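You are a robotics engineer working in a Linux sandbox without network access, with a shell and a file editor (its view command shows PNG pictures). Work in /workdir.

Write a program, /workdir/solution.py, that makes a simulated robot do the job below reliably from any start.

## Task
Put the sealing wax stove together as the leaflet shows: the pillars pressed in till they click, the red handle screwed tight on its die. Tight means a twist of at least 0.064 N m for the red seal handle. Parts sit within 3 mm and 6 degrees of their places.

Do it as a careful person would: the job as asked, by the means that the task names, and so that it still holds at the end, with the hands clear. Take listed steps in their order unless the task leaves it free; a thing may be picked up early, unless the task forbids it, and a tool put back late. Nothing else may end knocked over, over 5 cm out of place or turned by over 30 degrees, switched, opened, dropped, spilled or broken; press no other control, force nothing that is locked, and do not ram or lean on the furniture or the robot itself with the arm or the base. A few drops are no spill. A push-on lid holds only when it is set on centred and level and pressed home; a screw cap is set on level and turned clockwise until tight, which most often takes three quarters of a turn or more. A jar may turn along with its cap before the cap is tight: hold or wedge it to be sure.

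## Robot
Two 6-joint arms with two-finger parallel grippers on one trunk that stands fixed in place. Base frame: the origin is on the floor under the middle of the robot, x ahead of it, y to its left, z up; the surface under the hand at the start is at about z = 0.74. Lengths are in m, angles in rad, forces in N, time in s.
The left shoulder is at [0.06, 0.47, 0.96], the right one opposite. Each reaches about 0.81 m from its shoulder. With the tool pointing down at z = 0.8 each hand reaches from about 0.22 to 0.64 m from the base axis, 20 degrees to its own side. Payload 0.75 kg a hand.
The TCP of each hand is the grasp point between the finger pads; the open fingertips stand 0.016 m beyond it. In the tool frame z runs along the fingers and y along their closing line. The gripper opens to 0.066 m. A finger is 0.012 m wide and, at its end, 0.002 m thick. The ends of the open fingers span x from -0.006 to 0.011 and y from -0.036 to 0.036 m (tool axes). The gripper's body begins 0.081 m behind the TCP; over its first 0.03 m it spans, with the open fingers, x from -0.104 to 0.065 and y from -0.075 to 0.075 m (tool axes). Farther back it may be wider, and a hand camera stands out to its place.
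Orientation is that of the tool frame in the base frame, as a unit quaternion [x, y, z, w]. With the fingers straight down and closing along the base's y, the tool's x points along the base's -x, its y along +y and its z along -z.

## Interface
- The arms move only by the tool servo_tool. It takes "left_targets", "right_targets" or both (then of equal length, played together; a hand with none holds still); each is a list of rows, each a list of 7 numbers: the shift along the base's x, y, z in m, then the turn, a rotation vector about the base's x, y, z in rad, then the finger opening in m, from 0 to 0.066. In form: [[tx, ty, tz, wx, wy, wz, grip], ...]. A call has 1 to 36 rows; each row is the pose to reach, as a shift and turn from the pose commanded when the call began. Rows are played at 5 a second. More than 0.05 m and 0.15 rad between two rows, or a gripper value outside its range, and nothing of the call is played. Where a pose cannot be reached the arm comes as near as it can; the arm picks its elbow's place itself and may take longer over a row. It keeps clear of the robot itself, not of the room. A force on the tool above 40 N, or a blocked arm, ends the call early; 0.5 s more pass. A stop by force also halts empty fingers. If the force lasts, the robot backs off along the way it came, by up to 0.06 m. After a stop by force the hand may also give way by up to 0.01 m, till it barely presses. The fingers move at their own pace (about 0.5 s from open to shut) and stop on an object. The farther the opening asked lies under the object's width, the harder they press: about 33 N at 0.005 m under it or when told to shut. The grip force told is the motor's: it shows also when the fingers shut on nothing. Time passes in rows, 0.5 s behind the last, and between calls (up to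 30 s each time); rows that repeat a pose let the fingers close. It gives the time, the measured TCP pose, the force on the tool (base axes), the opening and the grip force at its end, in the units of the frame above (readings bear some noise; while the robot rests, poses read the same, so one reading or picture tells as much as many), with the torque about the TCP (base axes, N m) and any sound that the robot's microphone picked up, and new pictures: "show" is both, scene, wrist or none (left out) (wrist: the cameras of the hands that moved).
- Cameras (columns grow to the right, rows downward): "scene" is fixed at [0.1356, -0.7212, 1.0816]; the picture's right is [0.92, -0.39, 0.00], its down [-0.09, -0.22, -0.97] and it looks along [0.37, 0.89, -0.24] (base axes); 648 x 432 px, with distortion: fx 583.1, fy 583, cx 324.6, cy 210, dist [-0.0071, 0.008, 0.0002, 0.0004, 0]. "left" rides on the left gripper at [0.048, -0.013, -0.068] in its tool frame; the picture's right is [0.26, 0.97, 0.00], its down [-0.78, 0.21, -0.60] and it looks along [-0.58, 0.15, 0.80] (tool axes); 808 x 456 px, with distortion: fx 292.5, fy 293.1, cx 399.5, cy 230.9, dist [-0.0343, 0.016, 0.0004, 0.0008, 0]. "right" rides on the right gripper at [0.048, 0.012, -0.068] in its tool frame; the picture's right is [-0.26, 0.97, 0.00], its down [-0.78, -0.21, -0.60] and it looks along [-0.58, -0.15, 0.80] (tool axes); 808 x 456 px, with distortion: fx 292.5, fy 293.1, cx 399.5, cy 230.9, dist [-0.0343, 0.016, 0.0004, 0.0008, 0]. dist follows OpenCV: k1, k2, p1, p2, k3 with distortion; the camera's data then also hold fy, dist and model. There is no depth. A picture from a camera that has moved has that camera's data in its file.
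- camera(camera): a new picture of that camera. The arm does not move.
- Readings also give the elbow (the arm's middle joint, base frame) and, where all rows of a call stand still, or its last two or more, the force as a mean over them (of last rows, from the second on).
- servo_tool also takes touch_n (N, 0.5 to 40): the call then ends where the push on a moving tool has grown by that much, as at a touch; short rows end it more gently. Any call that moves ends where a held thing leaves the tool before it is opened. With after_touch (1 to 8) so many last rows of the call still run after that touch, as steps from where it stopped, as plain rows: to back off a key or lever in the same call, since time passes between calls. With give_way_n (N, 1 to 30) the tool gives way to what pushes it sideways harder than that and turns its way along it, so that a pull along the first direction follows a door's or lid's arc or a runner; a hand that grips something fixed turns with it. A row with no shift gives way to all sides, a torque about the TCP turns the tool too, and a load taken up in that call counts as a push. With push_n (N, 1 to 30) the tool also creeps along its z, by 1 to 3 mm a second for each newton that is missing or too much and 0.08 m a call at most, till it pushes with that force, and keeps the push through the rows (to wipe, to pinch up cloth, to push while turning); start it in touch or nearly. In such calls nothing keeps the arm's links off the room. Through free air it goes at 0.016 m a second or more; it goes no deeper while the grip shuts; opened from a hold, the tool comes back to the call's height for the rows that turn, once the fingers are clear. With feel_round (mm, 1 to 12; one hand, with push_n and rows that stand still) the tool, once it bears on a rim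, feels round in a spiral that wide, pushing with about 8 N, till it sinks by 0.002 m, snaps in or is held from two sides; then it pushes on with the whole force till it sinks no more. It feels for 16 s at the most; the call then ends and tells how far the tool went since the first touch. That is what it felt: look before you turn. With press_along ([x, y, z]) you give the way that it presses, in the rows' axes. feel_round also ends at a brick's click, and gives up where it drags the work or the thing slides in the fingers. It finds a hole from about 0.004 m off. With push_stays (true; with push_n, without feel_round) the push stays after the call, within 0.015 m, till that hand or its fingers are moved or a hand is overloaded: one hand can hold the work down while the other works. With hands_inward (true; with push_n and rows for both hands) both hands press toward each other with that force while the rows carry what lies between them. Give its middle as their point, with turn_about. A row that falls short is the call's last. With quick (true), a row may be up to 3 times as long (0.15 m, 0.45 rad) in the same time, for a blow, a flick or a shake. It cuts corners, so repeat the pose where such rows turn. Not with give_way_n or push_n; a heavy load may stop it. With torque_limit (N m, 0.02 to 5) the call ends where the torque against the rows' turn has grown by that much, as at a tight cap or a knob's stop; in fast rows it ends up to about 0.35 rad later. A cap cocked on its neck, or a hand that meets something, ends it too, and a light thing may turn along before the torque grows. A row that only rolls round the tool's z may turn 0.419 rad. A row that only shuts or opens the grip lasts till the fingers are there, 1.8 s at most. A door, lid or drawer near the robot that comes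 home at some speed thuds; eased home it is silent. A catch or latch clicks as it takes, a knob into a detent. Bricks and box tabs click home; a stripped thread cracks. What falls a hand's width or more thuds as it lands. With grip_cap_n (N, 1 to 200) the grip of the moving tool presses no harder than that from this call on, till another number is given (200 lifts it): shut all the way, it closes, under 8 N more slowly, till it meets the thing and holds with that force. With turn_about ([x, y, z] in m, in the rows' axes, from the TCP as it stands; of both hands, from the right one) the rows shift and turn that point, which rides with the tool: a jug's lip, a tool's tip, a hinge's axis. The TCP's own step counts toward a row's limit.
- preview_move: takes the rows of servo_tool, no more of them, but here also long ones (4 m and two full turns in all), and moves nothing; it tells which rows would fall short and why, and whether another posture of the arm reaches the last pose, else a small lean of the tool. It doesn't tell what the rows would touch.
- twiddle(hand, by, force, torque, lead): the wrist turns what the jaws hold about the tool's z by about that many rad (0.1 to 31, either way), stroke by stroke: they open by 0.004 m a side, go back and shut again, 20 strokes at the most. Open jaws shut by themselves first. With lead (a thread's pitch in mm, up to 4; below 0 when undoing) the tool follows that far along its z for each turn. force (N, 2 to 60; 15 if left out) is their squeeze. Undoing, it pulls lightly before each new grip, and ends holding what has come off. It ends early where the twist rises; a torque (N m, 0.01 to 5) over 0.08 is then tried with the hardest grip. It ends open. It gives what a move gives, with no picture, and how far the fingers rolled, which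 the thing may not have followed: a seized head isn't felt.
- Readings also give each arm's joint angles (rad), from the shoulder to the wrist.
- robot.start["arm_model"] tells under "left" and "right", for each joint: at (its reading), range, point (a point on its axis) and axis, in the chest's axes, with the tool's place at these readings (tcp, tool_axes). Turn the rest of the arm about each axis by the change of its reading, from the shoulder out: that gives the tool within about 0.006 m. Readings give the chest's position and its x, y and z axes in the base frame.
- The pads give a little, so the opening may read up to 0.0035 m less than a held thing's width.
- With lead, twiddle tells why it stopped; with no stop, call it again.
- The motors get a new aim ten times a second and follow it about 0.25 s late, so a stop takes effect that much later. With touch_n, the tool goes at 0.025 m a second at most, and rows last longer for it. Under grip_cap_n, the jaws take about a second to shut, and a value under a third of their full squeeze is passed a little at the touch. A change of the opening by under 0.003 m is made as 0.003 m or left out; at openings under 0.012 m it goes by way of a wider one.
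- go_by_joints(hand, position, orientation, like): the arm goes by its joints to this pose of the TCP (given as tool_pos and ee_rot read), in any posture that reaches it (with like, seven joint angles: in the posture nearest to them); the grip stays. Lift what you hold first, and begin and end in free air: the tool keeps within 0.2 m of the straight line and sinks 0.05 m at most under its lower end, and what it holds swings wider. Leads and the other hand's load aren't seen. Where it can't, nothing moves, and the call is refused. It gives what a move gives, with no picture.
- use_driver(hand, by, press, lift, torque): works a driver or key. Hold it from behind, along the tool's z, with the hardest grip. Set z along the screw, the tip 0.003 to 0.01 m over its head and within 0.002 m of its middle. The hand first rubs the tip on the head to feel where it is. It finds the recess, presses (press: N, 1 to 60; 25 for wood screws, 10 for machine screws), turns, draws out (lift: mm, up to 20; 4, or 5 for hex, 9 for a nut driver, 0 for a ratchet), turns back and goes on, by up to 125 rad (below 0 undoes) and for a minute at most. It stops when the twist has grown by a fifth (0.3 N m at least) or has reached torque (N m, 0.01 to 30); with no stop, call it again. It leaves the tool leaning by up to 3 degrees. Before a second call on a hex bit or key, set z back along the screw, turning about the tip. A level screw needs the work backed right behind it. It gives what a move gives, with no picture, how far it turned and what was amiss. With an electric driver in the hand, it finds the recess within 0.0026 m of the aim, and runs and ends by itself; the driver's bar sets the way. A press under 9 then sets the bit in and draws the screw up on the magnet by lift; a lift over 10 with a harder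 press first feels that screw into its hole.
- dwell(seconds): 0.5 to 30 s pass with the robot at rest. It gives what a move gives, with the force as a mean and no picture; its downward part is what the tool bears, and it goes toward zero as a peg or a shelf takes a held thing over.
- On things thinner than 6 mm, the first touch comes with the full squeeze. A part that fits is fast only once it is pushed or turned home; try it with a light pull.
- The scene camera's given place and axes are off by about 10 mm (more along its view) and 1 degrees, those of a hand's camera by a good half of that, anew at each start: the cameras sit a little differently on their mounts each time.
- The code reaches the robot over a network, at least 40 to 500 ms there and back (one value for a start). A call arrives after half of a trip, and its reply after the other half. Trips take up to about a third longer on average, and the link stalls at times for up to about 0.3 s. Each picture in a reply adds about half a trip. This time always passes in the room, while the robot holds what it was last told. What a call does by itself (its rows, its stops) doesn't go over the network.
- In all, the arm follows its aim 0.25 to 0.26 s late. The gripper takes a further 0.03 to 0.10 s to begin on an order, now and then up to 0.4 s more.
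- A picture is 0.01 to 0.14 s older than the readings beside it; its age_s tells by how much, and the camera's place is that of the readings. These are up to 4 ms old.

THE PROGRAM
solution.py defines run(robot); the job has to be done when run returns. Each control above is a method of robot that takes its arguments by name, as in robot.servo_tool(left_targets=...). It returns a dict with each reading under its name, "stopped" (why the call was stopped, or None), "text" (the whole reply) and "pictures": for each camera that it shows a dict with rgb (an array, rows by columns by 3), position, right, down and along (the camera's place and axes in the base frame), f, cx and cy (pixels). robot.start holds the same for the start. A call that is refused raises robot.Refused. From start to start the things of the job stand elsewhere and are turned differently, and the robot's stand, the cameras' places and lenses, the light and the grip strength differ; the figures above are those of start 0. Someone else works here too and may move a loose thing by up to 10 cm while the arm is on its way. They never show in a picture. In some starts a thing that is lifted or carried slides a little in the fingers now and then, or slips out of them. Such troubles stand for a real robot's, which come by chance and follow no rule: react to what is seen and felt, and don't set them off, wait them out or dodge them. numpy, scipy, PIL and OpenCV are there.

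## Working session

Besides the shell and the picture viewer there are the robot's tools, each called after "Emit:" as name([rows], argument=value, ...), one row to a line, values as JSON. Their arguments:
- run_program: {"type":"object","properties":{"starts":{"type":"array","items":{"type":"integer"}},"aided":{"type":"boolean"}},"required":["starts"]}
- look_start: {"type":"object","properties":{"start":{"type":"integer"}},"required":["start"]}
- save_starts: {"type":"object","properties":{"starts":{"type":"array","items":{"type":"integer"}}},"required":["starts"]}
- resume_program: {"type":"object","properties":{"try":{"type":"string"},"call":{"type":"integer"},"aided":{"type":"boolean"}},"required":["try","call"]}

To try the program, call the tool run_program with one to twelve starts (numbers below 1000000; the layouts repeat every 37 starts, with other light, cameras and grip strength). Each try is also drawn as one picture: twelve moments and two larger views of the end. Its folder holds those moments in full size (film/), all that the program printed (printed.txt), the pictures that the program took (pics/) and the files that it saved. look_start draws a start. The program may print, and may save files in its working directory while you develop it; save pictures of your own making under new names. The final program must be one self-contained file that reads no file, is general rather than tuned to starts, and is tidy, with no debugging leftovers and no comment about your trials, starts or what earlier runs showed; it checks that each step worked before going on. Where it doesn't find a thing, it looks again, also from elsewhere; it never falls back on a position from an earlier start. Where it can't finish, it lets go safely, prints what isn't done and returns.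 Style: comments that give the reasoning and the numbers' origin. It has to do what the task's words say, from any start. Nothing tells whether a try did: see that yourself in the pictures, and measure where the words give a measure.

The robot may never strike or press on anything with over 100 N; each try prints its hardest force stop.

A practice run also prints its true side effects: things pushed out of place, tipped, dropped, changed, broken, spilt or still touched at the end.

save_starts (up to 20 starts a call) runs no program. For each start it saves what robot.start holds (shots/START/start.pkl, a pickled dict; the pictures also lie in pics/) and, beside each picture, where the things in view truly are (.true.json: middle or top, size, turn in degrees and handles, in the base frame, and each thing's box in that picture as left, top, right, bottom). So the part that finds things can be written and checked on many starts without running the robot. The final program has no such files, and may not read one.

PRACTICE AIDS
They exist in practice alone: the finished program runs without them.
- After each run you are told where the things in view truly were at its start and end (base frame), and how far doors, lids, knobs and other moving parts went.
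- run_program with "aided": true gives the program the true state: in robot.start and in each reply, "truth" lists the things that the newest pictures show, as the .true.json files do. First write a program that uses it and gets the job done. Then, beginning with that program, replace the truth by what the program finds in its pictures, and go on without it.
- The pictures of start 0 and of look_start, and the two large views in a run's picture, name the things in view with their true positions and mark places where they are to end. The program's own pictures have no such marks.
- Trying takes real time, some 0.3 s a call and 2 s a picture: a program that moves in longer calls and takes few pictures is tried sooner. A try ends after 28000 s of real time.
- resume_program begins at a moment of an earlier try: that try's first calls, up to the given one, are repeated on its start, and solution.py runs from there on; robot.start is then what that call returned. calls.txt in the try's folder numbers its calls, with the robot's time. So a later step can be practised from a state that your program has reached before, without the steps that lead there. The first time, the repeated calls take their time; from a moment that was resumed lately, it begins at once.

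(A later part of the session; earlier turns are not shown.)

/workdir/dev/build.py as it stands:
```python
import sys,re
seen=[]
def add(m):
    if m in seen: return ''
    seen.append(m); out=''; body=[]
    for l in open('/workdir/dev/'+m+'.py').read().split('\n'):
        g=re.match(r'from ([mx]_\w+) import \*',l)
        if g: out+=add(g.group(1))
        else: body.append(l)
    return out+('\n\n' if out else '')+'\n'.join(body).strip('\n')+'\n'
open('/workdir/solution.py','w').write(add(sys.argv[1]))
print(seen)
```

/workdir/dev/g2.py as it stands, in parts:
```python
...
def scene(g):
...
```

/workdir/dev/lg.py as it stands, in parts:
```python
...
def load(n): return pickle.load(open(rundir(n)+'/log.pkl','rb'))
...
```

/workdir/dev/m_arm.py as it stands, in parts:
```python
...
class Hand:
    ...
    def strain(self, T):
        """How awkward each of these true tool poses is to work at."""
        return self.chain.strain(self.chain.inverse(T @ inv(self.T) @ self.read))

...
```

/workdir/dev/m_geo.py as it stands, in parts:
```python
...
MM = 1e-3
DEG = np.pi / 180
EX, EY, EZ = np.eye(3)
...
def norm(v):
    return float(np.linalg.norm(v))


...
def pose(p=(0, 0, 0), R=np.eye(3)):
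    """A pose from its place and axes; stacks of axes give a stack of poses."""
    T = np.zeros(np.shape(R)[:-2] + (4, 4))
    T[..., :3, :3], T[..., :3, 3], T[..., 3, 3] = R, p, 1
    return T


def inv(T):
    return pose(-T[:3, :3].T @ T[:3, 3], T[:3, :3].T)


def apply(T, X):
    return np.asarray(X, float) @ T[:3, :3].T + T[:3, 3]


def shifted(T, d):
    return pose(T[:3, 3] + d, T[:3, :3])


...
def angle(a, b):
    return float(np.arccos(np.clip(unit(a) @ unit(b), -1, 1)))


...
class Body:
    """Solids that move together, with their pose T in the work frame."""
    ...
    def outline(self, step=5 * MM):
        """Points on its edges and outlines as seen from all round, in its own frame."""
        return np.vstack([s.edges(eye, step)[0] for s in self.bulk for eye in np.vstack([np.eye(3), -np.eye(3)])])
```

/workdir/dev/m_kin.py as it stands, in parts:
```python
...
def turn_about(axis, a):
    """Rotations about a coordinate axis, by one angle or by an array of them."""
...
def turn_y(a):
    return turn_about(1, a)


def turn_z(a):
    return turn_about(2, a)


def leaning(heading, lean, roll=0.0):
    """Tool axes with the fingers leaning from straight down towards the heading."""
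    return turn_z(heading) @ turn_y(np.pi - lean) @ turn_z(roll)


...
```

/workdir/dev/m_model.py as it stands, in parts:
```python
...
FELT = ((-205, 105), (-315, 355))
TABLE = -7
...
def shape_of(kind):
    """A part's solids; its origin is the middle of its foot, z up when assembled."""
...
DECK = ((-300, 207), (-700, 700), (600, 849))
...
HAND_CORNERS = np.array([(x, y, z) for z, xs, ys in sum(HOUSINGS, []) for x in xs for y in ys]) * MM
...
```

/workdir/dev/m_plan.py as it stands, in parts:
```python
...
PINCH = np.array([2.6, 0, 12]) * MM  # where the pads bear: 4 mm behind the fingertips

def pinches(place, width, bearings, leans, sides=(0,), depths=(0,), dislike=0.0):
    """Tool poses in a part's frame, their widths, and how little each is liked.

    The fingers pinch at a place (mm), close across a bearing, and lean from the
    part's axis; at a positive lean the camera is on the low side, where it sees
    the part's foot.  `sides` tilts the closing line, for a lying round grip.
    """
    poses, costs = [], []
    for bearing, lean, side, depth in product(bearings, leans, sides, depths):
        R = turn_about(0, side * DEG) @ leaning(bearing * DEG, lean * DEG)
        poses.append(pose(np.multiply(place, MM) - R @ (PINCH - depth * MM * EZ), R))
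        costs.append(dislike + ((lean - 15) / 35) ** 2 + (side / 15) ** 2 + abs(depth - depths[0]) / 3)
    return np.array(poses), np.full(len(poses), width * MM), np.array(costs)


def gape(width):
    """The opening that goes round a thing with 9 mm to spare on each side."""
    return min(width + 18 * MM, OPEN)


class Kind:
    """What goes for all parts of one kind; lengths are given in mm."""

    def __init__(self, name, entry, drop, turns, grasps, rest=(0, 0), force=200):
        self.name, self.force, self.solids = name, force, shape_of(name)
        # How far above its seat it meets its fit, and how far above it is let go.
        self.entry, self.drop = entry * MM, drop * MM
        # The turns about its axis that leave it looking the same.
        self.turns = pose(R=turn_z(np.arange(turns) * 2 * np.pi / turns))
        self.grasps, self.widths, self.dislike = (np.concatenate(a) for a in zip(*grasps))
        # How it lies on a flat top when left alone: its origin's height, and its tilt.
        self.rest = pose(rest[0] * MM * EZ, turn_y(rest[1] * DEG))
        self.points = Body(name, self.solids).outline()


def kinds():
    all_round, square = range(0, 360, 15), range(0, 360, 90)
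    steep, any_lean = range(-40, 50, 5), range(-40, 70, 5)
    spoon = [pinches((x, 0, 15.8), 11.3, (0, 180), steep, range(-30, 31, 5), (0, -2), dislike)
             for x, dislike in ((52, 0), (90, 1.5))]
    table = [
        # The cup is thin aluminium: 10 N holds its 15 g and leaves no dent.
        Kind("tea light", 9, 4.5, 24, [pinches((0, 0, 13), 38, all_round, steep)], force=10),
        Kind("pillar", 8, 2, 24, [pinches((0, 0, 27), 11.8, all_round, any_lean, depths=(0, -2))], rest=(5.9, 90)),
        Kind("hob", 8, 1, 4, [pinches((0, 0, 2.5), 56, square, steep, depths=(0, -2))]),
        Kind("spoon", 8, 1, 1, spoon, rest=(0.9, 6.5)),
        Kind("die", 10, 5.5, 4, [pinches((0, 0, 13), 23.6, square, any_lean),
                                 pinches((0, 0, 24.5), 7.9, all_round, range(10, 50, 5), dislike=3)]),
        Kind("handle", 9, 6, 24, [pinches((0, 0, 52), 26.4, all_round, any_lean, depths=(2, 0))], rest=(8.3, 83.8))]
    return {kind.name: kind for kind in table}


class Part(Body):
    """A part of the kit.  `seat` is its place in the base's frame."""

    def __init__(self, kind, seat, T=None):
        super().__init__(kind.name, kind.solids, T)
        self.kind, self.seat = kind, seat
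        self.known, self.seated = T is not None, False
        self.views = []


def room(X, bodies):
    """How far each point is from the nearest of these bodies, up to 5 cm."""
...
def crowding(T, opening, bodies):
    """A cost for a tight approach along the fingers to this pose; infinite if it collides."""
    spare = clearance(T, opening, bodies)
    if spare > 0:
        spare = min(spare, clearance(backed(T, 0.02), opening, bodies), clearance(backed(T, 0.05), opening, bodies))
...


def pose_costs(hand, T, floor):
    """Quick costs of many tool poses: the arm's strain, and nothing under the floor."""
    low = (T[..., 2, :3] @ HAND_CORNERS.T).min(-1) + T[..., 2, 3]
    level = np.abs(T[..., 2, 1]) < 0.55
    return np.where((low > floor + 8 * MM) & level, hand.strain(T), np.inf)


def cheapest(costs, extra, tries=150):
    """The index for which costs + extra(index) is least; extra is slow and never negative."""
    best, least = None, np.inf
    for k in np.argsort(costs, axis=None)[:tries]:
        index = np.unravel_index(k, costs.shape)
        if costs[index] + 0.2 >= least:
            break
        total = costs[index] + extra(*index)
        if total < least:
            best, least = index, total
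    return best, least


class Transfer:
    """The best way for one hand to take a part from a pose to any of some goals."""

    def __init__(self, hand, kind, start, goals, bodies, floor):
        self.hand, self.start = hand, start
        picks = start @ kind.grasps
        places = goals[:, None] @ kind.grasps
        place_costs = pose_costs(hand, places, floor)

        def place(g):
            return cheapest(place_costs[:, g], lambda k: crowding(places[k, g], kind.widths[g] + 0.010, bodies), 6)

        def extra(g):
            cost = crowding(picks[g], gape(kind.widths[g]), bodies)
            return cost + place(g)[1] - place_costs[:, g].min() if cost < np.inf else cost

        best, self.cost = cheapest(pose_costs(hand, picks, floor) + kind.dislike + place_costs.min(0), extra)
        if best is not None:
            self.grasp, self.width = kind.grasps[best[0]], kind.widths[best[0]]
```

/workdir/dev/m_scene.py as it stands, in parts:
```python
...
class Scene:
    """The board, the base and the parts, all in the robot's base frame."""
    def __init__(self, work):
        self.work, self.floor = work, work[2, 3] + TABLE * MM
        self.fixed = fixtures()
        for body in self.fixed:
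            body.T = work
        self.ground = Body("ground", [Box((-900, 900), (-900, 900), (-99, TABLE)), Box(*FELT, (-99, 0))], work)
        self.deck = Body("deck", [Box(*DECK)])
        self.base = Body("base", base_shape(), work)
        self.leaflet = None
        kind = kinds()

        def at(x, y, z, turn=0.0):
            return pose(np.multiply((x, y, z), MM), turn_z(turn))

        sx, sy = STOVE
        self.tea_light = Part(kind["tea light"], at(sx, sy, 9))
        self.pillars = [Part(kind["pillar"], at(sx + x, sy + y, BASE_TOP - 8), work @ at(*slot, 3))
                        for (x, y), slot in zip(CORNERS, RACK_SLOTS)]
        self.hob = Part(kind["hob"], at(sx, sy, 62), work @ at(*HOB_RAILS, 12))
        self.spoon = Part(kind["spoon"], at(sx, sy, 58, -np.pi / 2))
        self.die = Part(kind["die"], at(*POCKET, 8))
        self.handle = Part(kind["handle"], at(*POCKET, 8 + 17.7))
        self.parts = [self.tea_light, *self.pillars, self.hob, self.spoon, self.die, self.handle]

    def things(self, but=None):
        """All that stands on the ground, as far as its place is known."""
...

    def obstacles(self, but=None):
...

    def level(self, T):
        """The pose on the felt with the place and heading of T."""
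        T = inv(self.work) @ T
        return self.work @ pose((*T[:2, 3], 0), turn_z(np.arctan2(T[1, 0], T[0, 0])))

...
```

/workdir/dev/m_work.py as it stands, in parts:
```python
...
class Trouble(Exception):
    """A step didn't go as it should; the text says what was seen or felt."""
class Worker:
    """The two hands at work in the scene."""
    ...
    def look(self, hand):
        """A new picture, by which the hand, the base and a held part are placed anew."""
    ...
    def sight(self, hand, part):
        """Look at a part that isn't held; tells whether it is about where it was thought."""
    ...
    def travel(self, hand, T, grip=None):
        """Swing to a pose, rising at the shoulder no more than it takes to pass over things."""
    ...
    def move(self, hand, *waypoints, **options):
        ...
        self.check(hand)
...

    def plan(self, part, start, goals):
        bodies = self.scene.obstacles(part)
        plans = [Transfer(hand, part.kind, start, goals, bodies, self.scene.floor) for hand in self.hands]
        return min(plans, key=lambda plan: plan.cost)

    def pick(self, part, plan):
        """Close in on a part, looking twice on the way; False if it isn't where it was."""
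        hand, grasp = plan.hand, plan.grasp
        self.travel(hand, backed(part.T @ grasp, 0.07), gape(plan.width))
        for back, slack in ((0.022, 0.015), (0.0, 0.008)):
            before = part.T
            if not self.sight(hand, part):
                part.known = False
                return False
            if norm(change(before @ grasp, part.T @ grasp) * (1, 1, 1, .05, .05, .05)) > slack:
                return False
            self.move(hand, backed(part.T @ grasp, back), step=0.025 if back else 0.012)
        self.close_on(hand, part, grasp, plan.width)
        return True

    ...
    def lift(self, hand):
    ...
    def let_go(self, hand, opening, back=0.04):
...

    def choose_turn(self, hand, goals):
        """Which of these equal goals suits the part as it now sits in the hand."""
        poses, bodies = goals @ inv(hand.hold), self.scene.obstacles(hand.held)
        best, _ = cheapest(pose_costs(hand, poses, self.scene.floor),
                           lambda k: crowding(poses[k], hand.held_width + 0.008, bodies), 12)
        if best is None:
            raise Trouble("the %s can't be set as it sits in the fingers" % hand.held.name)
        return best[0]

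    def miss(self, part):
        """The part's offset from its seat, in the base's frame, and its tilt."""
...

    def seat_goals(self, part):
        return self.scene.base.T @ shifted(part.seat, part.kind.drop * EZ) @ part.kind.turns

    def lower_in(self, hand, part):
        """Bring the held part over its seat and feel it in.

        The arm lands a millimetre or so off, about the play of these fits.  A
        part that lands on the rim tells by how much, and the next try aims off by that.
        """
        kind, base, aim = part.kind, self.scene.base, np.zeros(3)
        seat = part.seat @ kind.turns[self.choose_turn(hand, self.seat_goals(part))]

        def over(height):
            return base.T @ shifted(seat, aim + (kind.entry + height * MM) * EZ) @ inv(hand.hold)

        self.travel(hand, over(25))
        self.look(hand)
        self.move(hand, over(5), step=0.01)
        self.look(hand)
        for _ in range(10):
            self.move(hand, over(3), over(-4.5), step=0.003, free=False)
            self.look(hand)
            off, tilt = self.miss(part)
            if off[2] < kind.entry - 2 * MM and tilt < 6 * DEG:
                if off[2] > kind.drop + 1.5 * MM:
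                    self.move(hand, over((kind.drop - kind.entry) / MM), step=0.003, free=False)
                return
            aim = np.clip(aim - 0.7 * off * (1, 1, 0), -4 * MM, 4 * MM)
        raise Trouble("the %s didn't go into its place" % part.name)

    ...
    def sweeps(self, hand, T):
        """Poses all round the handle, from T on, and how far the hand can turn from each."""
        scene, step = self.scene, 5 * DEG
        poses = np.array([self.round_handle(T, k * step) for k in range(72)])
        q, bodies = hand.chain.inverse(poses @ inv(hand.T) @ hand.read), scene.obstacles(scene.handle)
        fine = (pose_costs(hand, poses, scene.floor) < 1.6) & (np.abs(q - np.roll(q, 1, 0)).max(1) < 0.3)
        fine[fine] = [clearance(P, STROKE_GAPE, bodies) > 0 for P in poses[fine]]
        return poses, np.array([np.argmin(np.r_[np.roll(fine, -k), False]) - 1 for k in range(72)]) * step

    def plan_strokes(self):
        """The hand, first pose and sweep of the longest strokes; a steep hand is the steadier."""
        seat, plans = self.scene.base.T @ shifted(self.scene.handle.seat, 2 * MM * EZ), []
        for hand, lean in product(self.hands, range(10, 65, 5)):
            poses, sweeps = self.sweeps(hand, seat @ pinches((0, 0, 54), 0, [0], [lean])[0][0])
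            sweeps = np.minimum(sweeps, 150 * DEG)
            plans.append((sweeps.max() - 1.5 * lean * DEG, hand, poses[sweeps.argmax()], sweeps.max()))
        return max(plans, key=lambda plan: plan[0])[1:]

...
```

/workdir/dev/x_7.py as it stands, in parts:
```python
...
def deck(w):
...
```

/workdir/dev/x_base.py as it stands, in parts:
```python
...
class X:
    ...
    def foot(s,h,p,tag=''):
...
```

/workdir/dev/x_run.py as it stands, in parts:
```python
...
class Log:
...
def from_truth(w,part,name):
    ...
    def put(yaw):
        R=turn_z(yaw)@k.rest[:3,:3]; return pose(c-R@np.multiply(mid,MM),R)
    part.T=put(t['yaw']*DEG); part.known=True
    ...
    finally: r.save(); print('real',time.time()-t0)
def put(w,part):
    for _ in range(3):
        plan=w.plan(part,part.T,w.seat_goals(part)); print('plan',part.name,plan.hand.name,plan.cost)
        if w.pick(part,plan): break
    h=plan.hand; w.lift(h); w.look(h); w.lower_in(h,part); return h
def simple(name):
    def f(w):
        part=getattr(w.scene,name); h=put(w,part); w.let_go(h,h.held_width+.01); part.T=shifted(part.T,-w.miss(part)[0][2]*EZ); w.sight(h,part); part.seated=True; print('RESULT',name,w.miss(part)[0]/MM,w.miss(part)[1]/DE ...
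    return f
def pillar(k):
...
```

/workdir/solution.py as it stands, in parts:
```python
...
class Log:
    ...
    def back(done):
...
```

```bash
cd /workdir/dev; python - <<'E'
def sub(f,a,b):
    s=open(f).read(); assert s.count(a)==1,(f,a,s.count(a)); open(f,'w').write(s.replace(a,b))
def cut(f,a,b,new):
    s=open(f).read(); i=s.index(a); j=s.index(b,i) if b else len(s); open(f,'w').write(s[:i]+new+s[j:])
cut('m_plan.py','def pinches','def gape','''def pinches(place, width, leans, bearings=(0,), sides=(0,), depths=(0,), dislike=0.0):
    """Tool poses in a part's frame, their widths, and how little each is liked.

    The fingers pinch at a place (mm), close across a bearing, and lean from the
    part's axis; at a positive lean the camera is on the low side, where it sees
    the part's foot.  `sides` tilts the closing line, for a lying round grip.
    """
    poses, costs = [], []
    for bearing, lean, side, depth in product(bearings, leans, sides, depths):
        R = turn_about(0, side * DEG) @ leaning(bearing * DEG, lean * DEG)
        poses.append(pose(np.multiply(place, MM) - R @ (PINCH - depth * MM * EZ), R))
        costs.append(dislike + ((lean - 15) / 35) ** 2 + (side / 15) ** 2 + abs(depth - depths[0]) / 3)
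    return np.array(poses), np.full(len(poses), width * MM), np.array(costs)


''')
cut('m_plan.py','class Kind','class Part','''class Kind:
    """What goes for all parts of one kind; lengths are given in mm."""

    def __init__(self, name, entry, drop, turns, grasps, rest=(0, 0), force=200, length=None):
        self.name, self.force, self.solids = name, force, shape_of(name)
        # How far above its seat it meets its fit, and how far above it is let go.
        self.entry, self.drop = entry * MM, drop * MM
        # The turns that leave it looking the same: about its axis and, given a length, end for end.
        self.turns = pose(R=turn_z(np.arange(turns) * 2 * np.pi / turns))
        if length:
            self.turns = np.vstack([self.turns, pose(length * MM * EZ, turn_y(np.pi)) @ self.turns])
        self.grasps, self.widths, self.dislike = (np.concatenate(a) for a in zip(*grasps))
        self.points = Body(name, self.solids).outline()
        # How it lies on a flat top when left alone (its origin's height, its tilt), centred on a spot.
        self.rest = pose(rest[0] * MM * EZ, turn_y(rest[1] * DEG))
        X = apply(self.rest, self.points)
        self.rest = shifted(self.rest, (X.min(0) + X.max(0)) * (-0.5, -0.5, 0))


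def kinds():
    steep, any_lean = range(-40, 60, 5), range(-40, 70, 5)
    spoon = [pinches((x, 0, 15.8), 11.3, steep, (0, 180), range(-35, 36, 5), (0, -2), dislike)
             for x, dislike in ((52, 0), (90, 1.5))]
    table = [
        # The cup is thin aluminium: 10 N holds its 15 g and leaves no dent.
        Kind("tea light", 9, 4.5, 24, [pinches((0, 0, 13), 38, any_lean)], force=10),
        Kind("pillar", 8, 2, 24, [pinches((0, 0, 27), 11.8, any_lean, depths=(0, -2))], rest=(5.9, 90), length=60),
        Kind("hob", 8, 1, 4, [pinches((0, 0, 2.5), 56, steep, depths=(0, -2))]),
        Kind("spoon", 8, 1, 1, spoon, rest=(0.9, 6.5)),
        Kind("die", 10, 5.5, 4, [pinches((0, 0, 13), 23.6, any_lean),
                                 pinches((0, 0, 24.5), 7.9, range(10, 50, 5), range(0, 90, 15), dislike=3)]),
        Kind("handle", 9, 6, 24, [pinches((0, 0, 52), 26.4, any_lean, depths=(2, 0))], rest=(8.3, 83.8))]
    return {kind.name: kind for kind in table}


''')
cut('m_plan.py','class Transfer',None,'''def grasp_costs(hand, kind, T, floor):
    """The tool poses that hold a part at T, by its turn and by grasp, and their quick costs."""
    tools = T @ kind.turns[:, None] @ kind.grasps
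    return tools, pose_costs(hand, tools, floor)


class Transfer:
    """The best way for one hand to take a part from one pose to another.

    The part, taken as turned by `turn` (which leaves it the same), is held by `grasp`.
    """

    def __init__(self, hand, kind, start, goal, bodies, floor):
        self.hand, self.goal = hand, goal
        (picks, pick_costs), (places, place_costs) = (grasp_costs(hand, kind, T, floor) for T in (start, goal))
        least = pick_costs.min(0) + place_costs.min(0)

        def pick(g):
            return cheapest(pick_costs[:, g], lambda k: crowding(picks[k, g], gape(kind.widths[g]), bodies), 8)

        def place(g):
            return cheapest(place_costs[:, g], lambda k: crowding(places[k, g], kind.widths[g] + 0.010, bodies), 8)

        def extra(g):
            cost = pick(g)[1]
            return cost + place(g)[1] - least[g] if cost < np.inf else cost

        best, self.cost = cheapest(least + kind.dislike, extra)
        if best is not None:
            self.grasp, self.width = kind.grasps[best], kind.widths[best]
            self.turn = kind.turns[pick(*best)[0]]
''')
cut('m_work.py','    def plan(self','    def pick(','''    def transfer(self, part, start, goal):
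        bodies = self.scene.obstacles(part)
        plans = [Transfer(hand, part.kind, start, goal, bodies, self.scene.floor) for hand in self.hands]
        return min(plans, key=lambda plan: plan.cost)

    def quick_costs(self, part, T):
        """By hand and grasp, how awkward it is to hold the part at T."""
        return np.array([grasp_costs(hand, part.kind, T, self.scene.floor)[1].min(0) for hand in self.hands])

    def places_aside(self, part):
        """Poses in which the part could lie on free felt, with quick costs of holding it there and of going on."""
        poses = [T @ pose(R=turn_z(a)) @ part.kind.rest for T in self.scene.free_spots(part)
                 for a in np.arange(12) * 30 * DEG]
        bodies = self.scene.things(part)
        poses = np.array([T for T in poses if room(apply(T, part.kind.points), bodies).min() > 0.015])
        there = np.array([self.quick_costs(part, T) for T in poses]) + part.kind.dislike
        return poses, there, (there + self.quick_costs(part, self.seat_goal(part))).min((1, 2))

    def plan(self, part):
        """Take the part straight to its seat if an arm can; else first lay it down anew."""
        seat = self.seat_goal(part)
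        direct = self.transfer(part, part.T, seat)
        if direct.cost < 4:
            return direct, True
        poses, there, onward = self.places_aside(part)
        least = (there + self.quick_costs(part, part.T)).min((1, 2)) + onward
        best, cost = cheapest(least, lambda k: self.transfer(part, part.T, poses[k]).cost
                              + self.transfer(part, poses[k], seat).cost - least[k], 12)
        if cost + 1 < direct.cost:
            return self.transfer(part, part.T, poses[best]), False
        if direct.cost == np.inf:
            raise Trouble("no hand gets at the %s" % part.name)
        return direct, True

''')
sub('m_work.py','''        hand, grasp = plan.hand, plan.grasp
''','''        hand, grasp, part.T = plan.hand, plan.grasp, part.T @ plan.turn
''')
sub('m_work.py','''    def seat_goals(self, part):
        return self.scene.base.T @ shifted(part.seat, part.kind.drop * EZ) @ part.kind.turns
''','''    def seat_goal(self, part):
        return self.scene.base.T @ shifted(part.seat, part.kind.drop * EZ)

    def lay_aside(self, hand):
        """Lay the held part on the felt, so that it can be taken from there to its seat."""
        part, kind = hand.held, hand.held.kind
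        poses, _, onward = self.places_aside(part)
        tools, bodies = poses[:, None] @ kind.turns @ inv(hand.hold), self.scene.obstacles(part)

        def extra(k, turn):
            cost = crowding(tools[k, turn], hand.held_width + 0.012, bodies)
            return cost if cost == np.inf else cost + self.transfer(part, poses[k], self.seat_goal(part)).cost - onward[k]

        best, _ = cheapest(pose_costs(hand, tools, self.scene.floor) + onward[:, None], extra, 40)
        if best is None:
            raise Trouble("there is no way to lay the %s down" % part.name)
        goal = poses[best[0]] @ kind.turns[best[1]]
        self.travel(hand, shifted(goal, 0.02 * EZ) @ inv(hand.hold))
        self.look(hand)
        self.move(hand, goal @ inv(hand.hold), step=0.005, free=False)
        self.let_go(hand, hand.held_width + 0.012)
''')
sub('m_work.py','''    def choose_turn(self, hand, goals):
        """Which of these equal goals suits the part as it now sits in the hand."""
        poses, bodies = goals @ inv(hand.hold), self.scene.obstacles(hand.held)
''','''    def choose_turn(self, hand, goal):
        """Which of its like turns suits the part at this goal, as it now sits in the hand."""
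        poses, bodies = goal @ hand.held.kind.turns @ inv(hand.hold), self.scene.obstacles(hand.held)
''')
sub('m_work.py','''        return best[0]

    def miss''','''        return hand.held.kind.turns[best]

    def miss''')
sub('m_work.py','seat = part.seat @ kind.turns[self.choose_turn(hand, self.seat_goals(part))]','seat = part.seat @ self.choose_turn(hand, self.seat_goal(part))')
sub('m_work.py','pinches((0, 0, 54), 0, [0], [lean])','pinches((0, 0, 54), 0, [lean])')
sub('m_scene.py','''    def level(self, T):''','''    def free_spots(self, part):
        """Level poses on the felt, 5 cm from its rim and 8 cm apart, as far from other things as may be."""
        (x0, x1), (y0, y1) = FELT
        X = np.array([(x, y, 0) for x in range(x0 + 50, x1 - 49, 15) for y in range(y0 + 50, y1 - 49, 15)]) * MM
        gaps, spots = room(apply(self.work, X), self.things(part)), []
        for k in np.argsort(-gaps, kind="stable"):
            if gaps[k] > 0.03 and all(norm(X[k] - spot) > 0.08 for spot in spots):
                spots.append(X[k])
        return [self.work @ pose(spot) for spot in spots]

    def level(self, T):''')
cut('x_run.py','def put(w,part)','def simple','''def put(w,part):
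    for _ in range(5):
        t0=time.time(); plan,direct=w.plan(part); print('plan',part.name,plan.hand.name,'%.2f'%plan.cost,direct,'%.1fs'%(time.time()-t0))
        if not w.pick(part,plan): continue
        h=plan.hand; w.lift(h); w.look(h)
        if direct: break
        w.lay_aside(h); w.sight(h,part)
    w.lower_in(h,part); return h
''')
sub('x_run.py','R=turn_z(yaw)@k.rest[:3,:3]','R=turn_z(yaw)@k.rest[:3,:3]')
E
cat > p1.py <<'E'
from m_work import *
import pickle,json,sys,time
class R: pass
def world(i,rng=None):
    r=R(); r.start=pickle.load(open(f'/workdir/shots/{i}/start.pkl','rb')); T={}
    for c in ['scene','left','right']:
        for x in json.load(open(f'/workdir/shots/{i}/pics/000_{c}.true.json'))['things']: T[x['name']]=x
    w=Worker(r); w.scene=sc=Scene(pose(np.array(T['wax project board']['centre'])*[1,1,0]+[.05,-.02,.747]))
    for p,n in ((sc.tea_light,'tea light'),(sc.spoon,'wax melting spoon'),(sc.die,'square brass seal die'),(sc.handle,'red seal handle')):
        t=T.get(n,dict(centre=[.35,-.2,.76],yaw=0)); yaw=t['yaw']*DEG if p is not sc.handle else rng.uniform(0,6.28)
        on=abs(t['centre'][0]-T['wax project board']['centre'][0])<.155
        p.T=pose((*t['centre'][:2],.747 if on else .74),turn_z(yaw))@p.kind.rest; p.known=True
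    return w
if __name__=='__main__':
  rng=np.random.default_rng(int(sys.argv[1]))
  for i in map(int,sys.argv[2:]):
    w=world(i,rng); sc=w.scene; out='%2d O=%.3f,%.2f '%(i,*sc.work[:2,3]); t0=time.time()
    for p in sc.parts:
        try:
            pl,d=w.plan(p); out+=' %s:%s%.1f/%d'%(p.name[:3],pl.hand.name[0],pl.cost,angle(pl.grasp[:3,2],-EZ)/DEG)
            if not d: q=w.transfer(p,pl.goal,w.seat_goal(p)); out+='>%s%.1f/%d'%(q.hand.name[0],q.cost,angle(q.grasp[:3,2],-EZ)/DEG)
        except Trouble as e: out+=' %s:NONE'%p.name[:3]
        p.T=sc.base.T@p.seat
    h,T,a=w.plan_strokes(); print(out,'| str',h.name[0],'%.0f/%.0f'%(a/DEG,angle(T[:3,2],-EZ)/DEG),'%.0fs'%(time.time()-t0),flush=True)
E
export OMP_NUM_THREADS=1; python p1.py 0 2 5 3 4 6 7 8 9 10 11 12 13 14 15 16 17 18 19 > /tmp/a & python p1.py 1 0 1 31 33 27 34 20 21 22 23 24 25 26 28 29 30 32 35 36; wait; cat /tmp/a
```

```text
 0 O=0.505,0.08  tea:l0.3/0 pil:l0.0/15 pil:l0.0/9 pil:l0.0/15 pil:l0.0/9 hob:l0.1/9 spo:r0.3/29>l0.2/15 die:r1.2/25 han:NONE | str l 135/25 5s
 1 O=0.605,0.03  tea:l1.1/29 pil:l0.8/40 pil:l0.6/29 pil:l0.4/29 pil:l0.1/19 hob:l1.0/35 spo:r0.1/9>l3.9/45 die:r2.1/40 han:NONE | str r 95/40 4s
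31 O=0.605,0.03  tea:l1.2/29 pil:l0.8/40 pil:l0.6/29 pil:l0.4/29 pil:l0.1/19 hob:l0.9/35 spo:l3.8/45 die:r2.1/40 han:l2.5/54 | str r 95/40 1s
33 O=0.605,0.08  tea:l0.6/19 pil:l0.3/29 pil:l0.2/25 pil:l0.1/19 pil:l0.0/15 hob:l0.4/25 spo:r2.3/31>l2.3/45 die:r3.9/40 han:NONE | str l 85/45 4s
27 O=0.555,0.13  tea:l0.2/4 pil:l0.0/15 pil:l0.0/15 pil:l0.0/15 pil:l0.0/15 hob:l0.1/9 spo:l0.2/19 die:r3.9/40 han:NONE | str l 130/25 5s
34 O=0.555,0.08  tea:l0.3/9 pil:l0.0/19 pil:l0.0/15 pil:l0.0/15 pil:l0.0/15 hob:l0.1/15 spo:r0.2/9>l0.5/25 die:r2.4/35 han:NONE | str l 110/40 5s
20 O=0.505,0.03  tea:l0.2/9 pil:l0.0/19 pil:l0.0/15 pil:l0.0/15 pil:l0.0/9 hob:l0.1/15 spo:r0.2/9>l0.4/20 die:r0.5/15 han:r0.8/40 | str r 145/10 2s
21 O=0.505,0.03  tea:l0.2/9 pil:l0.0/19 pil:l0.0/15 pil:l0.0/15 pil:l0.0/9 hob:l0.1/15 spo:r1.2/40 die:r0.5/15 han:NONE | str r 145/10 4s
22 O=0.505,0.03  tea:l0.2/9 pil:l0.0/19 pil:l0.0/15 pil:l0.0/15 pil:l0.0/9 hob:l0.1/15 spo:r1.4/35 die:r0.4/15 han:r1.7/50 | str r 145/10 2s
23 O=0.505,0.03  tea:l0.3/9 pil:l0.0/19 pil:l0.0/15 pil:l0.0/15 pil:l0.0/9 hob:l0.1/15 spo:r1.5/35 die:r1.4/29 han:r1.0/45 | str r 150/10 1s
24 O=0.505,0.03  tea:l1.0/9 pil:l0.0/19 pil:l0.0/15 pil:l0.0/15 pil:l0.0/9 hob:l0.1/15 spo:r1.3/40 die:r0.5/15 han:NONE | str r 150/10 4s
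25 O=0.505,0.03  tea:l0.2/9 pil:l0.0/19 pil:l0.0/15 pil:l0.0/15 pil:l0.0/9 hob:l0.1/15 spo:r1.8/30 die:r0.5/15 han:NONE | str r 145/10 4s
26 O=0.505,0.08  tea:l0.9/4 pil:l0.0/15 pil:l0.0/9 pil:l0.0/15 pil:l0.0/9 hob:l0.1/9 spo:r2.9/11>l0.5/25 die:r1.0/25 han:l1.4/40 | str l 125/20 10s
28 O=0.505,0.03  tea:l0.3/9 pil:l0.0/19 pil:l0.0/15 pil:l0.0/15 pil:l0.0/9 hob:l0.1/15 spo:r1.9/30 die:r0.5/15 han:r1.2/45 | str r 150/10 2s
29 O=0.505,0.03  tea:l0.3/9 pil:l0.0/19 pil:l0.0/15 pil:l0.0/15 pil:l0.0/9 hob:l0.1/15 spo:r1.3/35 die:r0.4/15 han:NONE | str r 150/10 2s
30 O=0.505,0.03  tea:l0.3/9 pil:l0.0/19 pil:l0.0/15 pil:l0.0/15 pil:l0.0/9 hob:l0.1/15 spo:r1.1/40 die:r0.4/15 han:NONE | str r 145/10 4s
32 O=0.505,0.03  tea:l0.2/9 pil:l0.0/19 pil:l0.0/15 pil:l0.0/15 pil:l0.0/9 hob:l0.1/15 spo:l2.6/50 die:r3.0/15 han:NONE | str r 150/10 3s
35 O=0.505,0.03  tea:l0.2/9 pil:l0.0/19 pil:l0.0/15 pil:l0.0/15 pil:l0.0/9 hob:l0.1/15 spo:r1.3/40 die:r0.9/25 han:NONE | str r 150/10 6s
36 O=0.505,0.03  tea:l0.3/9 pil:l0.0/19 pil:l0.0/15 pil:l0.0/15 pil:l0.0/9 hob:l0.1/15 spo:r1.5/35 die:r0.5/15 han:r1.1/45 | str r 150/10 2s
 2 O=0.505,0.03  tea:l0.3/9 pil:l0.0/19 pil:l0.0/15 pil:l0.0/15 pil:l0.0/9 hob:l0.1/15 spo:r1.3/40 die:r0.5/15 han:r2.1/54 | str r 145/10 2s
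 5 O=0.505,0.03  tea:l0.3/9 pil:l0.0/19 pil:l0.0/15 pil:l0.0/15 pil:l0.0/9 hob:l0.1/15 spo:l1.0/40 die:r0.4/15 han:NONE | str r 150/10 2s
 3 O=0.505,0.03  tea:l0.2/9 pil:l0.0/19 pil:l0.0/15 pil:l0.0/15 pil:l0.0/9 hob:l0.1/15 spo:r3.7/21 die:r0.5/15 han:r1.7/54 | str r 145/10 2s
 4 O=0.555,0.03  tea:l0.6/19 pil:l0.2/25 pil:l0.1/19 pil:l0.1/19 pil:l0.0/15 hob:l0.3/25 spo:l1.5/45 die:r1.5/29 han:NONE | str r 115/25 2s
 6 O=0.555,0.08  tea:l0.7/4 pil:l0.0/19 pil:l0.0/15 pil:l0.0/15 pil:l0.0/15 hob:l0.1/15 spo:l0.2/15>l0.6/25 die:r2.3/40 han:r2.0/45 | str l 110/40 2s
 7 O=0.555,0.03  tea:l0.6/15 pil:l0.2/25 pil:l0.1/19 pil:l0.1/19 pil:l0.0/15 hob:l0.3/25 spo:r3.0/45 die:r1.1/29 han:r2.2/59 | str r 115/25 1s
 8 O=0.505,0.08  tea:l0.2/9 pil:l0.0/15 pil:l0.0/9 pil:l0.0/15 pil:l0.0/9 hob:l0.1/9 spo:r2.0/31>l0.1/15 die:r1.2/25 han:r1.9/29 | str l 125/20 14s
 9 O=0.505,0.03  tea:l0.2/9 pil:l0.0/19 pil:l0.0/15 pil:l0.0/15 pil:l0.0/9 hob:l0.1/15 spo:r2.4/26 die:r0.4/15 han:r2.0/54 | str r 150/10 2s
10 O=0.505,0.03  tea:l0.3/9 pil:l0.0/19 pil:l0.0/15 pil:l0.0/15 pil:l0.0/9 hob:l0.1/15 spo:r1.0/35 die:r0.4/15 han:r2.8/59 | str r 150/10 2s
11 O=0.505,0.08  tea:l0.2/9 pil:l0.0/15 pil:l0.0/9 pil:l0.0/15 pil:l0.0/9 hob:l0.1/9 spo:r3.4/9>l0.3/15 die:r1.0/25 han:r4.1/65 | str l 135/25 11s
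12 O=0.555,0.03  tea:l0.6/15 pil:l0.2/25 pil:l0.1/19 pil:l0.1/19 pil:l0.0/15 hob:l0.3/25 spo:l1.3/35 die:r1.1/25 han:NONE | str r 115/25 3s
13 O=0.505,0.03  tea:l0.3/9 pil:l0.0/19 pil:l0.0/15 pil:l0.0/15 pil:l0.0/9 hob:l0.1/15 spo:r1.3/40 die:r0.5/15 han:r1.4/50 | str r 150/10 2s
14 O=0.505,0.08  tea:l0.2/4 pil:l0.0/15 pil:l0.0/9 pil:l0.0/15 pil:l0.0/9 hob:l0.1/9 spo:l0.5/29 die:r1.0/25 han:NONE | str l 135/25 2s
15 O=0.505,0.03  tea:l0.2/9 pil:l0.0/19 pil:l0.0/15 pil:l0.0/15 pil:l0.0/9 hob:l0.1/15 spo:r1.3/40 die:r0.4/15 han:NONE | str r 145/10 2s
16 O=0.505,0.03  tea:l0.3/9 pil:l0.0/19 pil:l0.0/15 pil:l0.0/15 pil:l0.0/9 hob:l0.1/15 spo:r3.1/24 die:r1.5/29 han:r0.6/35 | str r 145/10 2s
17 O=0.555,0.03  tea:l0.5/19 pil:l0.2/25 pil:l0.1/19 pil:l0.1/19 pil:l0.0/15 hob:l0.3/25 spo:r0.2/15>l1.2/35 die:r1.0/25 han:NONE | str r 115/25 3s
18 O=0.505,0.03  tea:l0.2/9 pil:l0.0/19 pil:l0.0/15 pil:l0.0/15 pil:l0.0/9 hob:l0.1/15 spo:l0.8/40 die:r0.5/15 han:r3.2/45 | str r 150/10 2s
19 O=0.505,0.08  tea:l0.2/4 pil:l0.0/15 pil:l0.0/9 pil:l0.0/15 pil:l0.0/9 hob:l0.1/9 spo:r0.1/15>l0.1/15 die:r1.2/25 han:r4.6/54 | str l 125/20 7s
```

```bash
cd /workdir/dev; cat > ed.py <<'E'
def sub(f,a,b,n=1):
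    s=open(f).read(); assert s.count(a)==n,(f,a,s.count(a)); open(f,'w').write(s.replace(a,b))
def cut(f,a,b,new):
    s=open(f).read(); i=s.index(a); j=s.index(b,i) if b else len(s); open(f,'w').write(s[:i]+new+s[j:])
E
python - <<'E'
from ed import *
cut('m_plan.py','def pose_costs','def cheapest','''def pose_costs(hand, T, floor):
    """Quick costs of many tool poses; infinite if the hand's body is on the floor or the deck.

    Besides the arm's strain, a level closing line counts, and a lean of about
    15 degrees with the camera on the low side, where it sees a part's foot.
    """
    x, z = (T[..., k, :3] @ HAND_CORNERS.T + T[..., k, 3:] for k in (0, 2))
    on_deck = (x < (DECK[0][1] + 8) * MM) & (z < (DECK[2][1] + 8) * MM)
    fine = (z.min(-1) > floor + 8 * MM) & ~on_deck.any(-1) & (np.abs(T[..., 2, 1]) < 0.6)
    T, costs = T[fine], np.full(fine.shape, np.inf)
    lean, side = np.arctan2(-T[:, 2, 0], -T[:, 2, 2]) / DEG, np.arcsin(T[:, 2, 1]) / DEG
    costs[fine] = hand.strain(T) + ((lean - 15) / 50) ** 2 + (side / 20) ** 2
    return costs


''')
sub('m_plan.py','''part's axis; at a positive lean the camera is on the low side, where it sees
    the part's foot.  `sides` tilts the closing line, for a lying round grip.''','''part's axis, the camera on the low side at a positive lean.  `sides` tilts
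    the closing line, for a lying round grip; `depths` draws the fingers back.''')
sub('m_plan.py','dislike + ((lean - 15) / 35) ** 2 + (side / 15) ** 2 + abs','dislike + abs')
sub('m_plan.py','range(-40, 60, 5), range(-40, 70, 5)','range(-40, 60, 5), range(-70, 125, 5)')
sub('m_plan.py','''np.array(poses), np.full''','''np.array(poses), np.full''')
sub('m_scene.py','self.work, self.floor = work, work[2, 3] + TABLE * MM','self.work, self.floor = work, work[2, 3] - 2 * MM')
sub('m_work.py','(pose_costs(hand, poses, scene.floor) < 1.6)','(hand.strain(poses) < 1.6)')
E
sed -i "s/out+=' %s:%s%.1f\/%d'%(p.name\[:3\],pl.hand.name\[0\],pl.cost,angle(pl.grasp\[:3,2\],-EZ)\/DEG)/out+=' %s:%s%.1f\/%d'%(p.name[:3],pl.hand.name[0],pl.cost,angle(pl.grasp[:3,2],-EZ)\/DEG) if p.name not in ('pillar','hob') else ''/" p1.py
export OMP_NUM_THREADS=1; python p1.py 0 2 5 3 4 6 7 8 9 10 11 12 13 14 15 16 17 18 19 > /tmp/a & python p1.py 1 0 1 31 33 27 34 20 21 22 23 24 25 26 28 29 30 32 35 36; wait; cat /tmp/a
```

```text
 0 O=0.505,0.08  tea:l0.3/0 spo:r0.1/29>l0.2/15 die:r1.2/25 han:r2.6/90 | str l 135/25 3s
 1 O=0.605,0.03  tea:l1.1/29 spo:r0.1/9>l3.8/45 die:r2.1/40 han:r3.7/85 | str r 95/40 3s
31 O=0.605,0.03  tea:l1.2/29 spo:l3.7/45 die:r2.1/40 han:l2.6/54 | str r 95/40 1s
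33 O=0.605,0.08  tea:l0.6/19 spo:r2.3/31>l2.1/45 die:r3.9/40 han:r2.3/119>r1.7/45 | str l 85/45 4s
27 O=0.555,0.13  tea:l0.2/4 spo:l0.2/19 die:r3.9/40 han:NONE | str l 130/25 6s
34 O=0.555,0.08  tea:l0.3/9 spo:r0.2/4>l0.5/25 die:r2.4/35 han:r1.8/75 | str l 110/40 2s
20 O=0.505,0.03  tea:l0.2/9 spo:r0.1/15>l0.3/25 die:r0.5/15 han:r1.5/65 | str r 145/10 2s
21 O=0.505,0.03  tea:l0.2/9 spo:r1.4/40 die:r0.5/15 han:NONE | str r 145/10 4s
22 O=0.505,0.03  tea:l0.2/9 spo:r1.5/35 die:r0.4/15 han:r2.0/44 | str r 145/10 2s
23 O=0.505,0.03  tea:l0.3/9 spo:r1.6/30 die:r1.4/29 han:r1.5/65 | str r 150/10 2s
24 O=0.505,0.03  tea:l0.5/9 spo:r1.4/40 die:r0.5/15 han:NONE | str r 150/10 6s
25 O=0.505,0.03  tea:l0.2/9 spo:r1.9/30 die:r0.5/15 han:r5.2/54 | str r 145/10 5s
26 O=0.505,0.08  tea:l0.9/4 spo:r3.2/9>l0.3/29 die:r1.0/25 han:l1.7/29 | str l 125/20 10s
28 O=0.505,0.03  tea:l0.3/9 spo:r2.0/30 die:r0.5/15 han:r1.7/65 | str r 150/10 2s
29 O=0.505,0.03  tea:l0.3/9 spo:r1.4/35 die:r0.4/15 han:r2.7/95>r1.5/65 | str r 150/10 5s
30 O=0.505,0.03  tea:l0.3/9 spo:r1.3/40 die:r0.4/15 han:NONE | str r 145/10 5s
32 O=0.505,0.03  tea:l0.2/9 spo:l2.4/50 die:r3.0/15 han:NONE | str r 150/10 3s
35 O=0.505,0.03  tea:l0.2/9 spo:r1.4/40 die:r0.9/25 han:r2.5/90 | str r 150/10 2s
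36 O=0.505,0.03  tea:l0.3/9 spo:r1.6/35 die:r0.5/15 han:r1.5/65 | str r 150/10 2s
 2 O=0.505,0.03  tea:l0.3/9 spo:r1.4/40 die:r0.5/15 han:r1.8/35 | str r 145/10 2s
 5 O=0.505,0.03  tea:l0.3/9 spo:l0.9/40 die:r0.4/15 han:r2.3/100>r1.5/65 | str r 150/10 5s
 3 O=0.505,0.03  tea:l0.2/9 spo:r3.8/21 die:r0.5/15 han:r1.5/65 | str r 145/10 2s
 4 O=0.555,0.03  tea:l0.6/19 spo:l1.3/45 die:r1.5/29 han:NONE | str r 115/25 2s
 6 O=0.555,0.08  tea:l0.7/4 spo:r0.2/25>l0.6/25 die:r2.3/40 han:r1.8/65 | str l 110/40 2s
 7 O=0.555,0.03  tea:l0.6/15 spo:r3.1/45 die:r1.1/29 han:r1.8/75 | str r 115/25 1s
 8 O=0.505,0.08  tea:l0.2/9 spo:r1.8/31>l0.2/15 die:r1.2/25 han:r1.7/29 | str l 125/20 12s
 9 O=0.505,0.03  tea:l0.2/9 spo:r2.5/26 die:r0.4/15 han:r1.7/65 | str r 150/10 2s
10 O=0.505,0.03  tea:l0.3/9 spo:r1.1/35 die:r0.4/15 han:r2.2/70 | str r 150/10 2s
11 O=0.505,0.08  tea:l0.2/9 spo:r3.2/4>l0.3/15 die:r1.0/25 han:l2.3/75 | str l 135/25 10s
12 O=0.555,0.03  tea:l0.6/15 spo:l1.2/35 die:r1.1/25 han:NONE | str r 115/25 3s
13 O=0.505,0.03  tea:l0.3/9 spo:r1.4/40 die:r0.5/15 han:r1.5/65 | str r 150/10 2s
14 O=0.505,0.08  tea:l0.2/4 spo:l0.4/29 die:r1.0/25 han:NONE | str l 135/25 4s
15 O=0.505,0.03  tea:l0.2/9 spo:r1.4/40 die:r0.4/15 han:r0.2/105>r1.5/65 | str r 145/10 3s
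16 O=0.505,0.03  tea:l0.3/9 spo:r3.3/24 die:r1.5/29 han:r1.6/65 | str r 145/10 2s
17 O=0.555,0.03  tea:l0.5/19 spo:r0.2/15>l1.1/35 die:r1.0/25 han:r0.5/110>r1.5/65 | str r 115/25 3s
18 O=0.505,0.03  tea:l0.2/9 spo:l0.7/40 die:r0.5/15 han:r3.4/80 | str r 150/10 3s
19 O=0.505,0.08  tea:l0.2/4 spo:r0.1/15>l0.2/15 die:r1.2/25 han:r4.3/65 | str l 125/20 7s
```

```bash
cd /workdir/dev; python - <<'E'
from ed import *
sub('m_plan.py','((lean - 15) / 50) ** 2 + (side / 20) ** 2','((lean - 15) / 50) ** 2 + (np.clip(lean - 50, 0, None) / 15) ** 2 + (side / 20) ** 2')
E
cat > p2.py <<'E'
from p1 import *
np.set_printoptions(precision=2,suppress=True,linewidth=170)
for i in map(int,sys.argv[1:]):
    w=world(i,np.random.default_rng(0)); sc=w.scene; p=sc.handle
    for q in sc.parts[:-1]: q.T=sc.base.T@q.seat
    c=p.T@inv(p.kind.rest); print(i,c[:2,3],len(sc.free_spots(p)))
    for a in range(0,360,60):
        p.T=pose(c[:3,3],turn_z(a*DEG))@p.kind.rest
        poses,there,onward=w.places_aside(p); qs=w.quick_costs(p,p.T); least=(there+qs).min((1,2))+onward; o=np.argsort(least)[:4]
        print(a,'pick',qs.min(1),'direct %.1f'%w.transfer(p,p.T,w.seat_goal(p)).cost,[('%.1f'%least[k],'%.1f'%w.transfer(p,p.T,poses[k]).cost,'%.1f'%w.transfer(p,poses[k],w.seat_goal(p)).cost) for k in o])
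E
export OMP_NUM_THREADS=1; python p2.py 21 24 30 4
```

```text
21 [ 0.62 -0.09] 13
0 pick [ inf 0.87] direct inf [('3.0', '3.1', '2.8'), ('3.0', '3.0', '2.0'), ('3.1', '3.2', '2.7'), ('3.2', '3.3', '1.8')]
60 pick [ inf 0.82] direct inf [('3.0', 'inf', '2.8'), ('3.0', 'inf', '2.0'), ('3.0', 'inf', '2.7'), ('3.1', 'inf', '1.8')]
120 pick [ inf 2.53] direct inf [('4.3', 'inf', '1.7'), ('4.3', 'inf', '1.9'), ('4.3', 'inf', '1.8'), ('4.3', 'inf', '1.8')]
180 pick [ inf 0.39] direct 5.0 [('2.4', '5.4', '1.7'), ('2.5', '3.4', '2.1'), ('2.5', '3.5', '1.7'), ('2.5', '3.7', '2.5')]
240 pick [ inf 0.23] direct 4.7 [('2.2', '3.1', '2.1'), ('2.2', '3.1', '1.7'), ('2.3', '3.5', '1.7'), ('2.4', '3.3', '2.5')]
300 pick [ inf 2.57] direct inf [('4.4', 'inf', '1.7'), ('4.4', 'inf', '1.8'), ('4.4', 'inf', '1.9'), ('4.4', 'inf', '1.8')]
24 [ 0.62 -0.13] 13
0 pick [inf 0.3] direct inf [('2.3', '0.6', '2.8'), ('2.4', '0.5', '2.0'), ('2.4', '0.6', '2.7'), ('2.5', '0.7', '1.8')]
60 pick [ inf 0.28] direct inf [('2.3', '3.3', '2.8'), ('2.3', '3.2', '2.0'), ('2.4', '3.3', '2.7'), ('2.5', '3.4', '1.8')]
120 pick [ inf 1.79] direct inf [('4.2', 'inf', '1.7'), ('4.2', 'inf', '2.5'), ('4.2', 'inf', '1.7'), ('4.2', 'inf', '1.9')]
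180 pick [ inf 0.11] direct 4.6 [('1.9', '2.5', '2.1'), ('1.9', '2.5', '1.7'), ('1.9', '2.5', '2.5'), ('2.0', '2.5', '1.7')]
240 pick [ inf 0.09] direct 4.5 [('1.8', '2.4', '2.1'), ('1.9', '2.4', '1.7'), ('1.9', '2.4', '2.5'), ('2.0', '2.4', '1.7')]
300 pick [inf 1.8] direct inf [('4.2', 'inf', '2.5'), ('4.2', 'inf', '1.7'), ('4.2', 'inf', '1.7'), ('4.2', 'inf', '2.2')]
30 [ 0.62 -0.1 ] 13
0 pick [ inf 0.79] direct inf [('2.8', '1.9', '2.8'), ('2.8', '1.9', '2.0'), ('2.9', '1.9', '2.7'), ('3.0', '2.0', '1.8')]
60 pick [ inf 0.58] direct inf [('2.8', 'inf', '2.8'), ('2.8', 'inf', '2.0'), ('2.8', 'inf', '2.7'), ('2.9', 'inf', '1.7')]
120 pick [ inf 2.41] direct inf [('4.2', 'inf', '1.7'), ('4.2', 'inf', '1.9'), ('4.2', 'inf', '1.8'), ('4.2', 'inf', '1.8')]
180 pick [ inf 0.27] direct 4.7 [('2.2', '3.1', '2.1'), ('2.3', '3.1', '1.7'), ('2.4', '3.6', '1.7'), ('2.4', '3.3', '2.5')]
240 pick [inf 0.2] direct 4.6 [('2.0', '2.9', '2.1'), ('2.1', '2.9', '1.7'), ('2.3', '3.0', '2.5'), ('2.3', '3.0', '2.1')]
300 pick [ inf 2.44] direct inf [('4.2', 'inf', '1.7'), ('4.3', 'inf', '1.8'), ('4.3', 'inf', '1.9'), ('4.3', 'inf', '2.5')]
4 [ 0.72 -0.19] 13
0 pick [inf inf] direct inf [('inf', 'inf', '2.0'), ('inf', 'inf', '2.4'), ('inf', 'inf', '2.4'), ('inf', 'inf', '1.9')]
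60 pick [ inf 2.79] direct inf [('5.4', 'inf', '2.0'), ('5.6', 'inf', '4.4'), ('5.6', 'inf', '1.9'), ('5.7', 'inf', '1.8')]
120 pick [inf inf] direct inf [('inf', 'inf', '2.0'), ('inf', 'inf', '2.4'), ('inf', 'inf', '2.4'), ('inf', 'inf', '1.9')]
180 pick [ inf 0.55] direct 2.2 [('2.6', '1.1', '1.7'), ('2.9', '1.2', '1.8'), ('2.9', '1.2', '1.8'), ('2.9', '1.2', '1.9')]
240 pick [ inf 1.11] direct 4.7 [('3.3', '3.6', '1.7'), ('3.3', '3.5', '1.9'), ('3.4', '3.5', '1.9'), ('3.4', '3.5', '1.9')]
300 pick [inf inf] direct inf [('inf', 'inf', '2.0'), ('inf', 'inf', '2.4'), ('inf', 'inf', '2.4'), ('inf', 'inf', '1.9')]
```

```bash
cd /workdir/dev; python build.py x_8
```

```text
['x_8', 'x_run', 'm_work', 'm_scene', 'm_plan', 'm_arm', 'm_kin', 'm_fit', 'm_model', 'm_view', 'm_geo']
```

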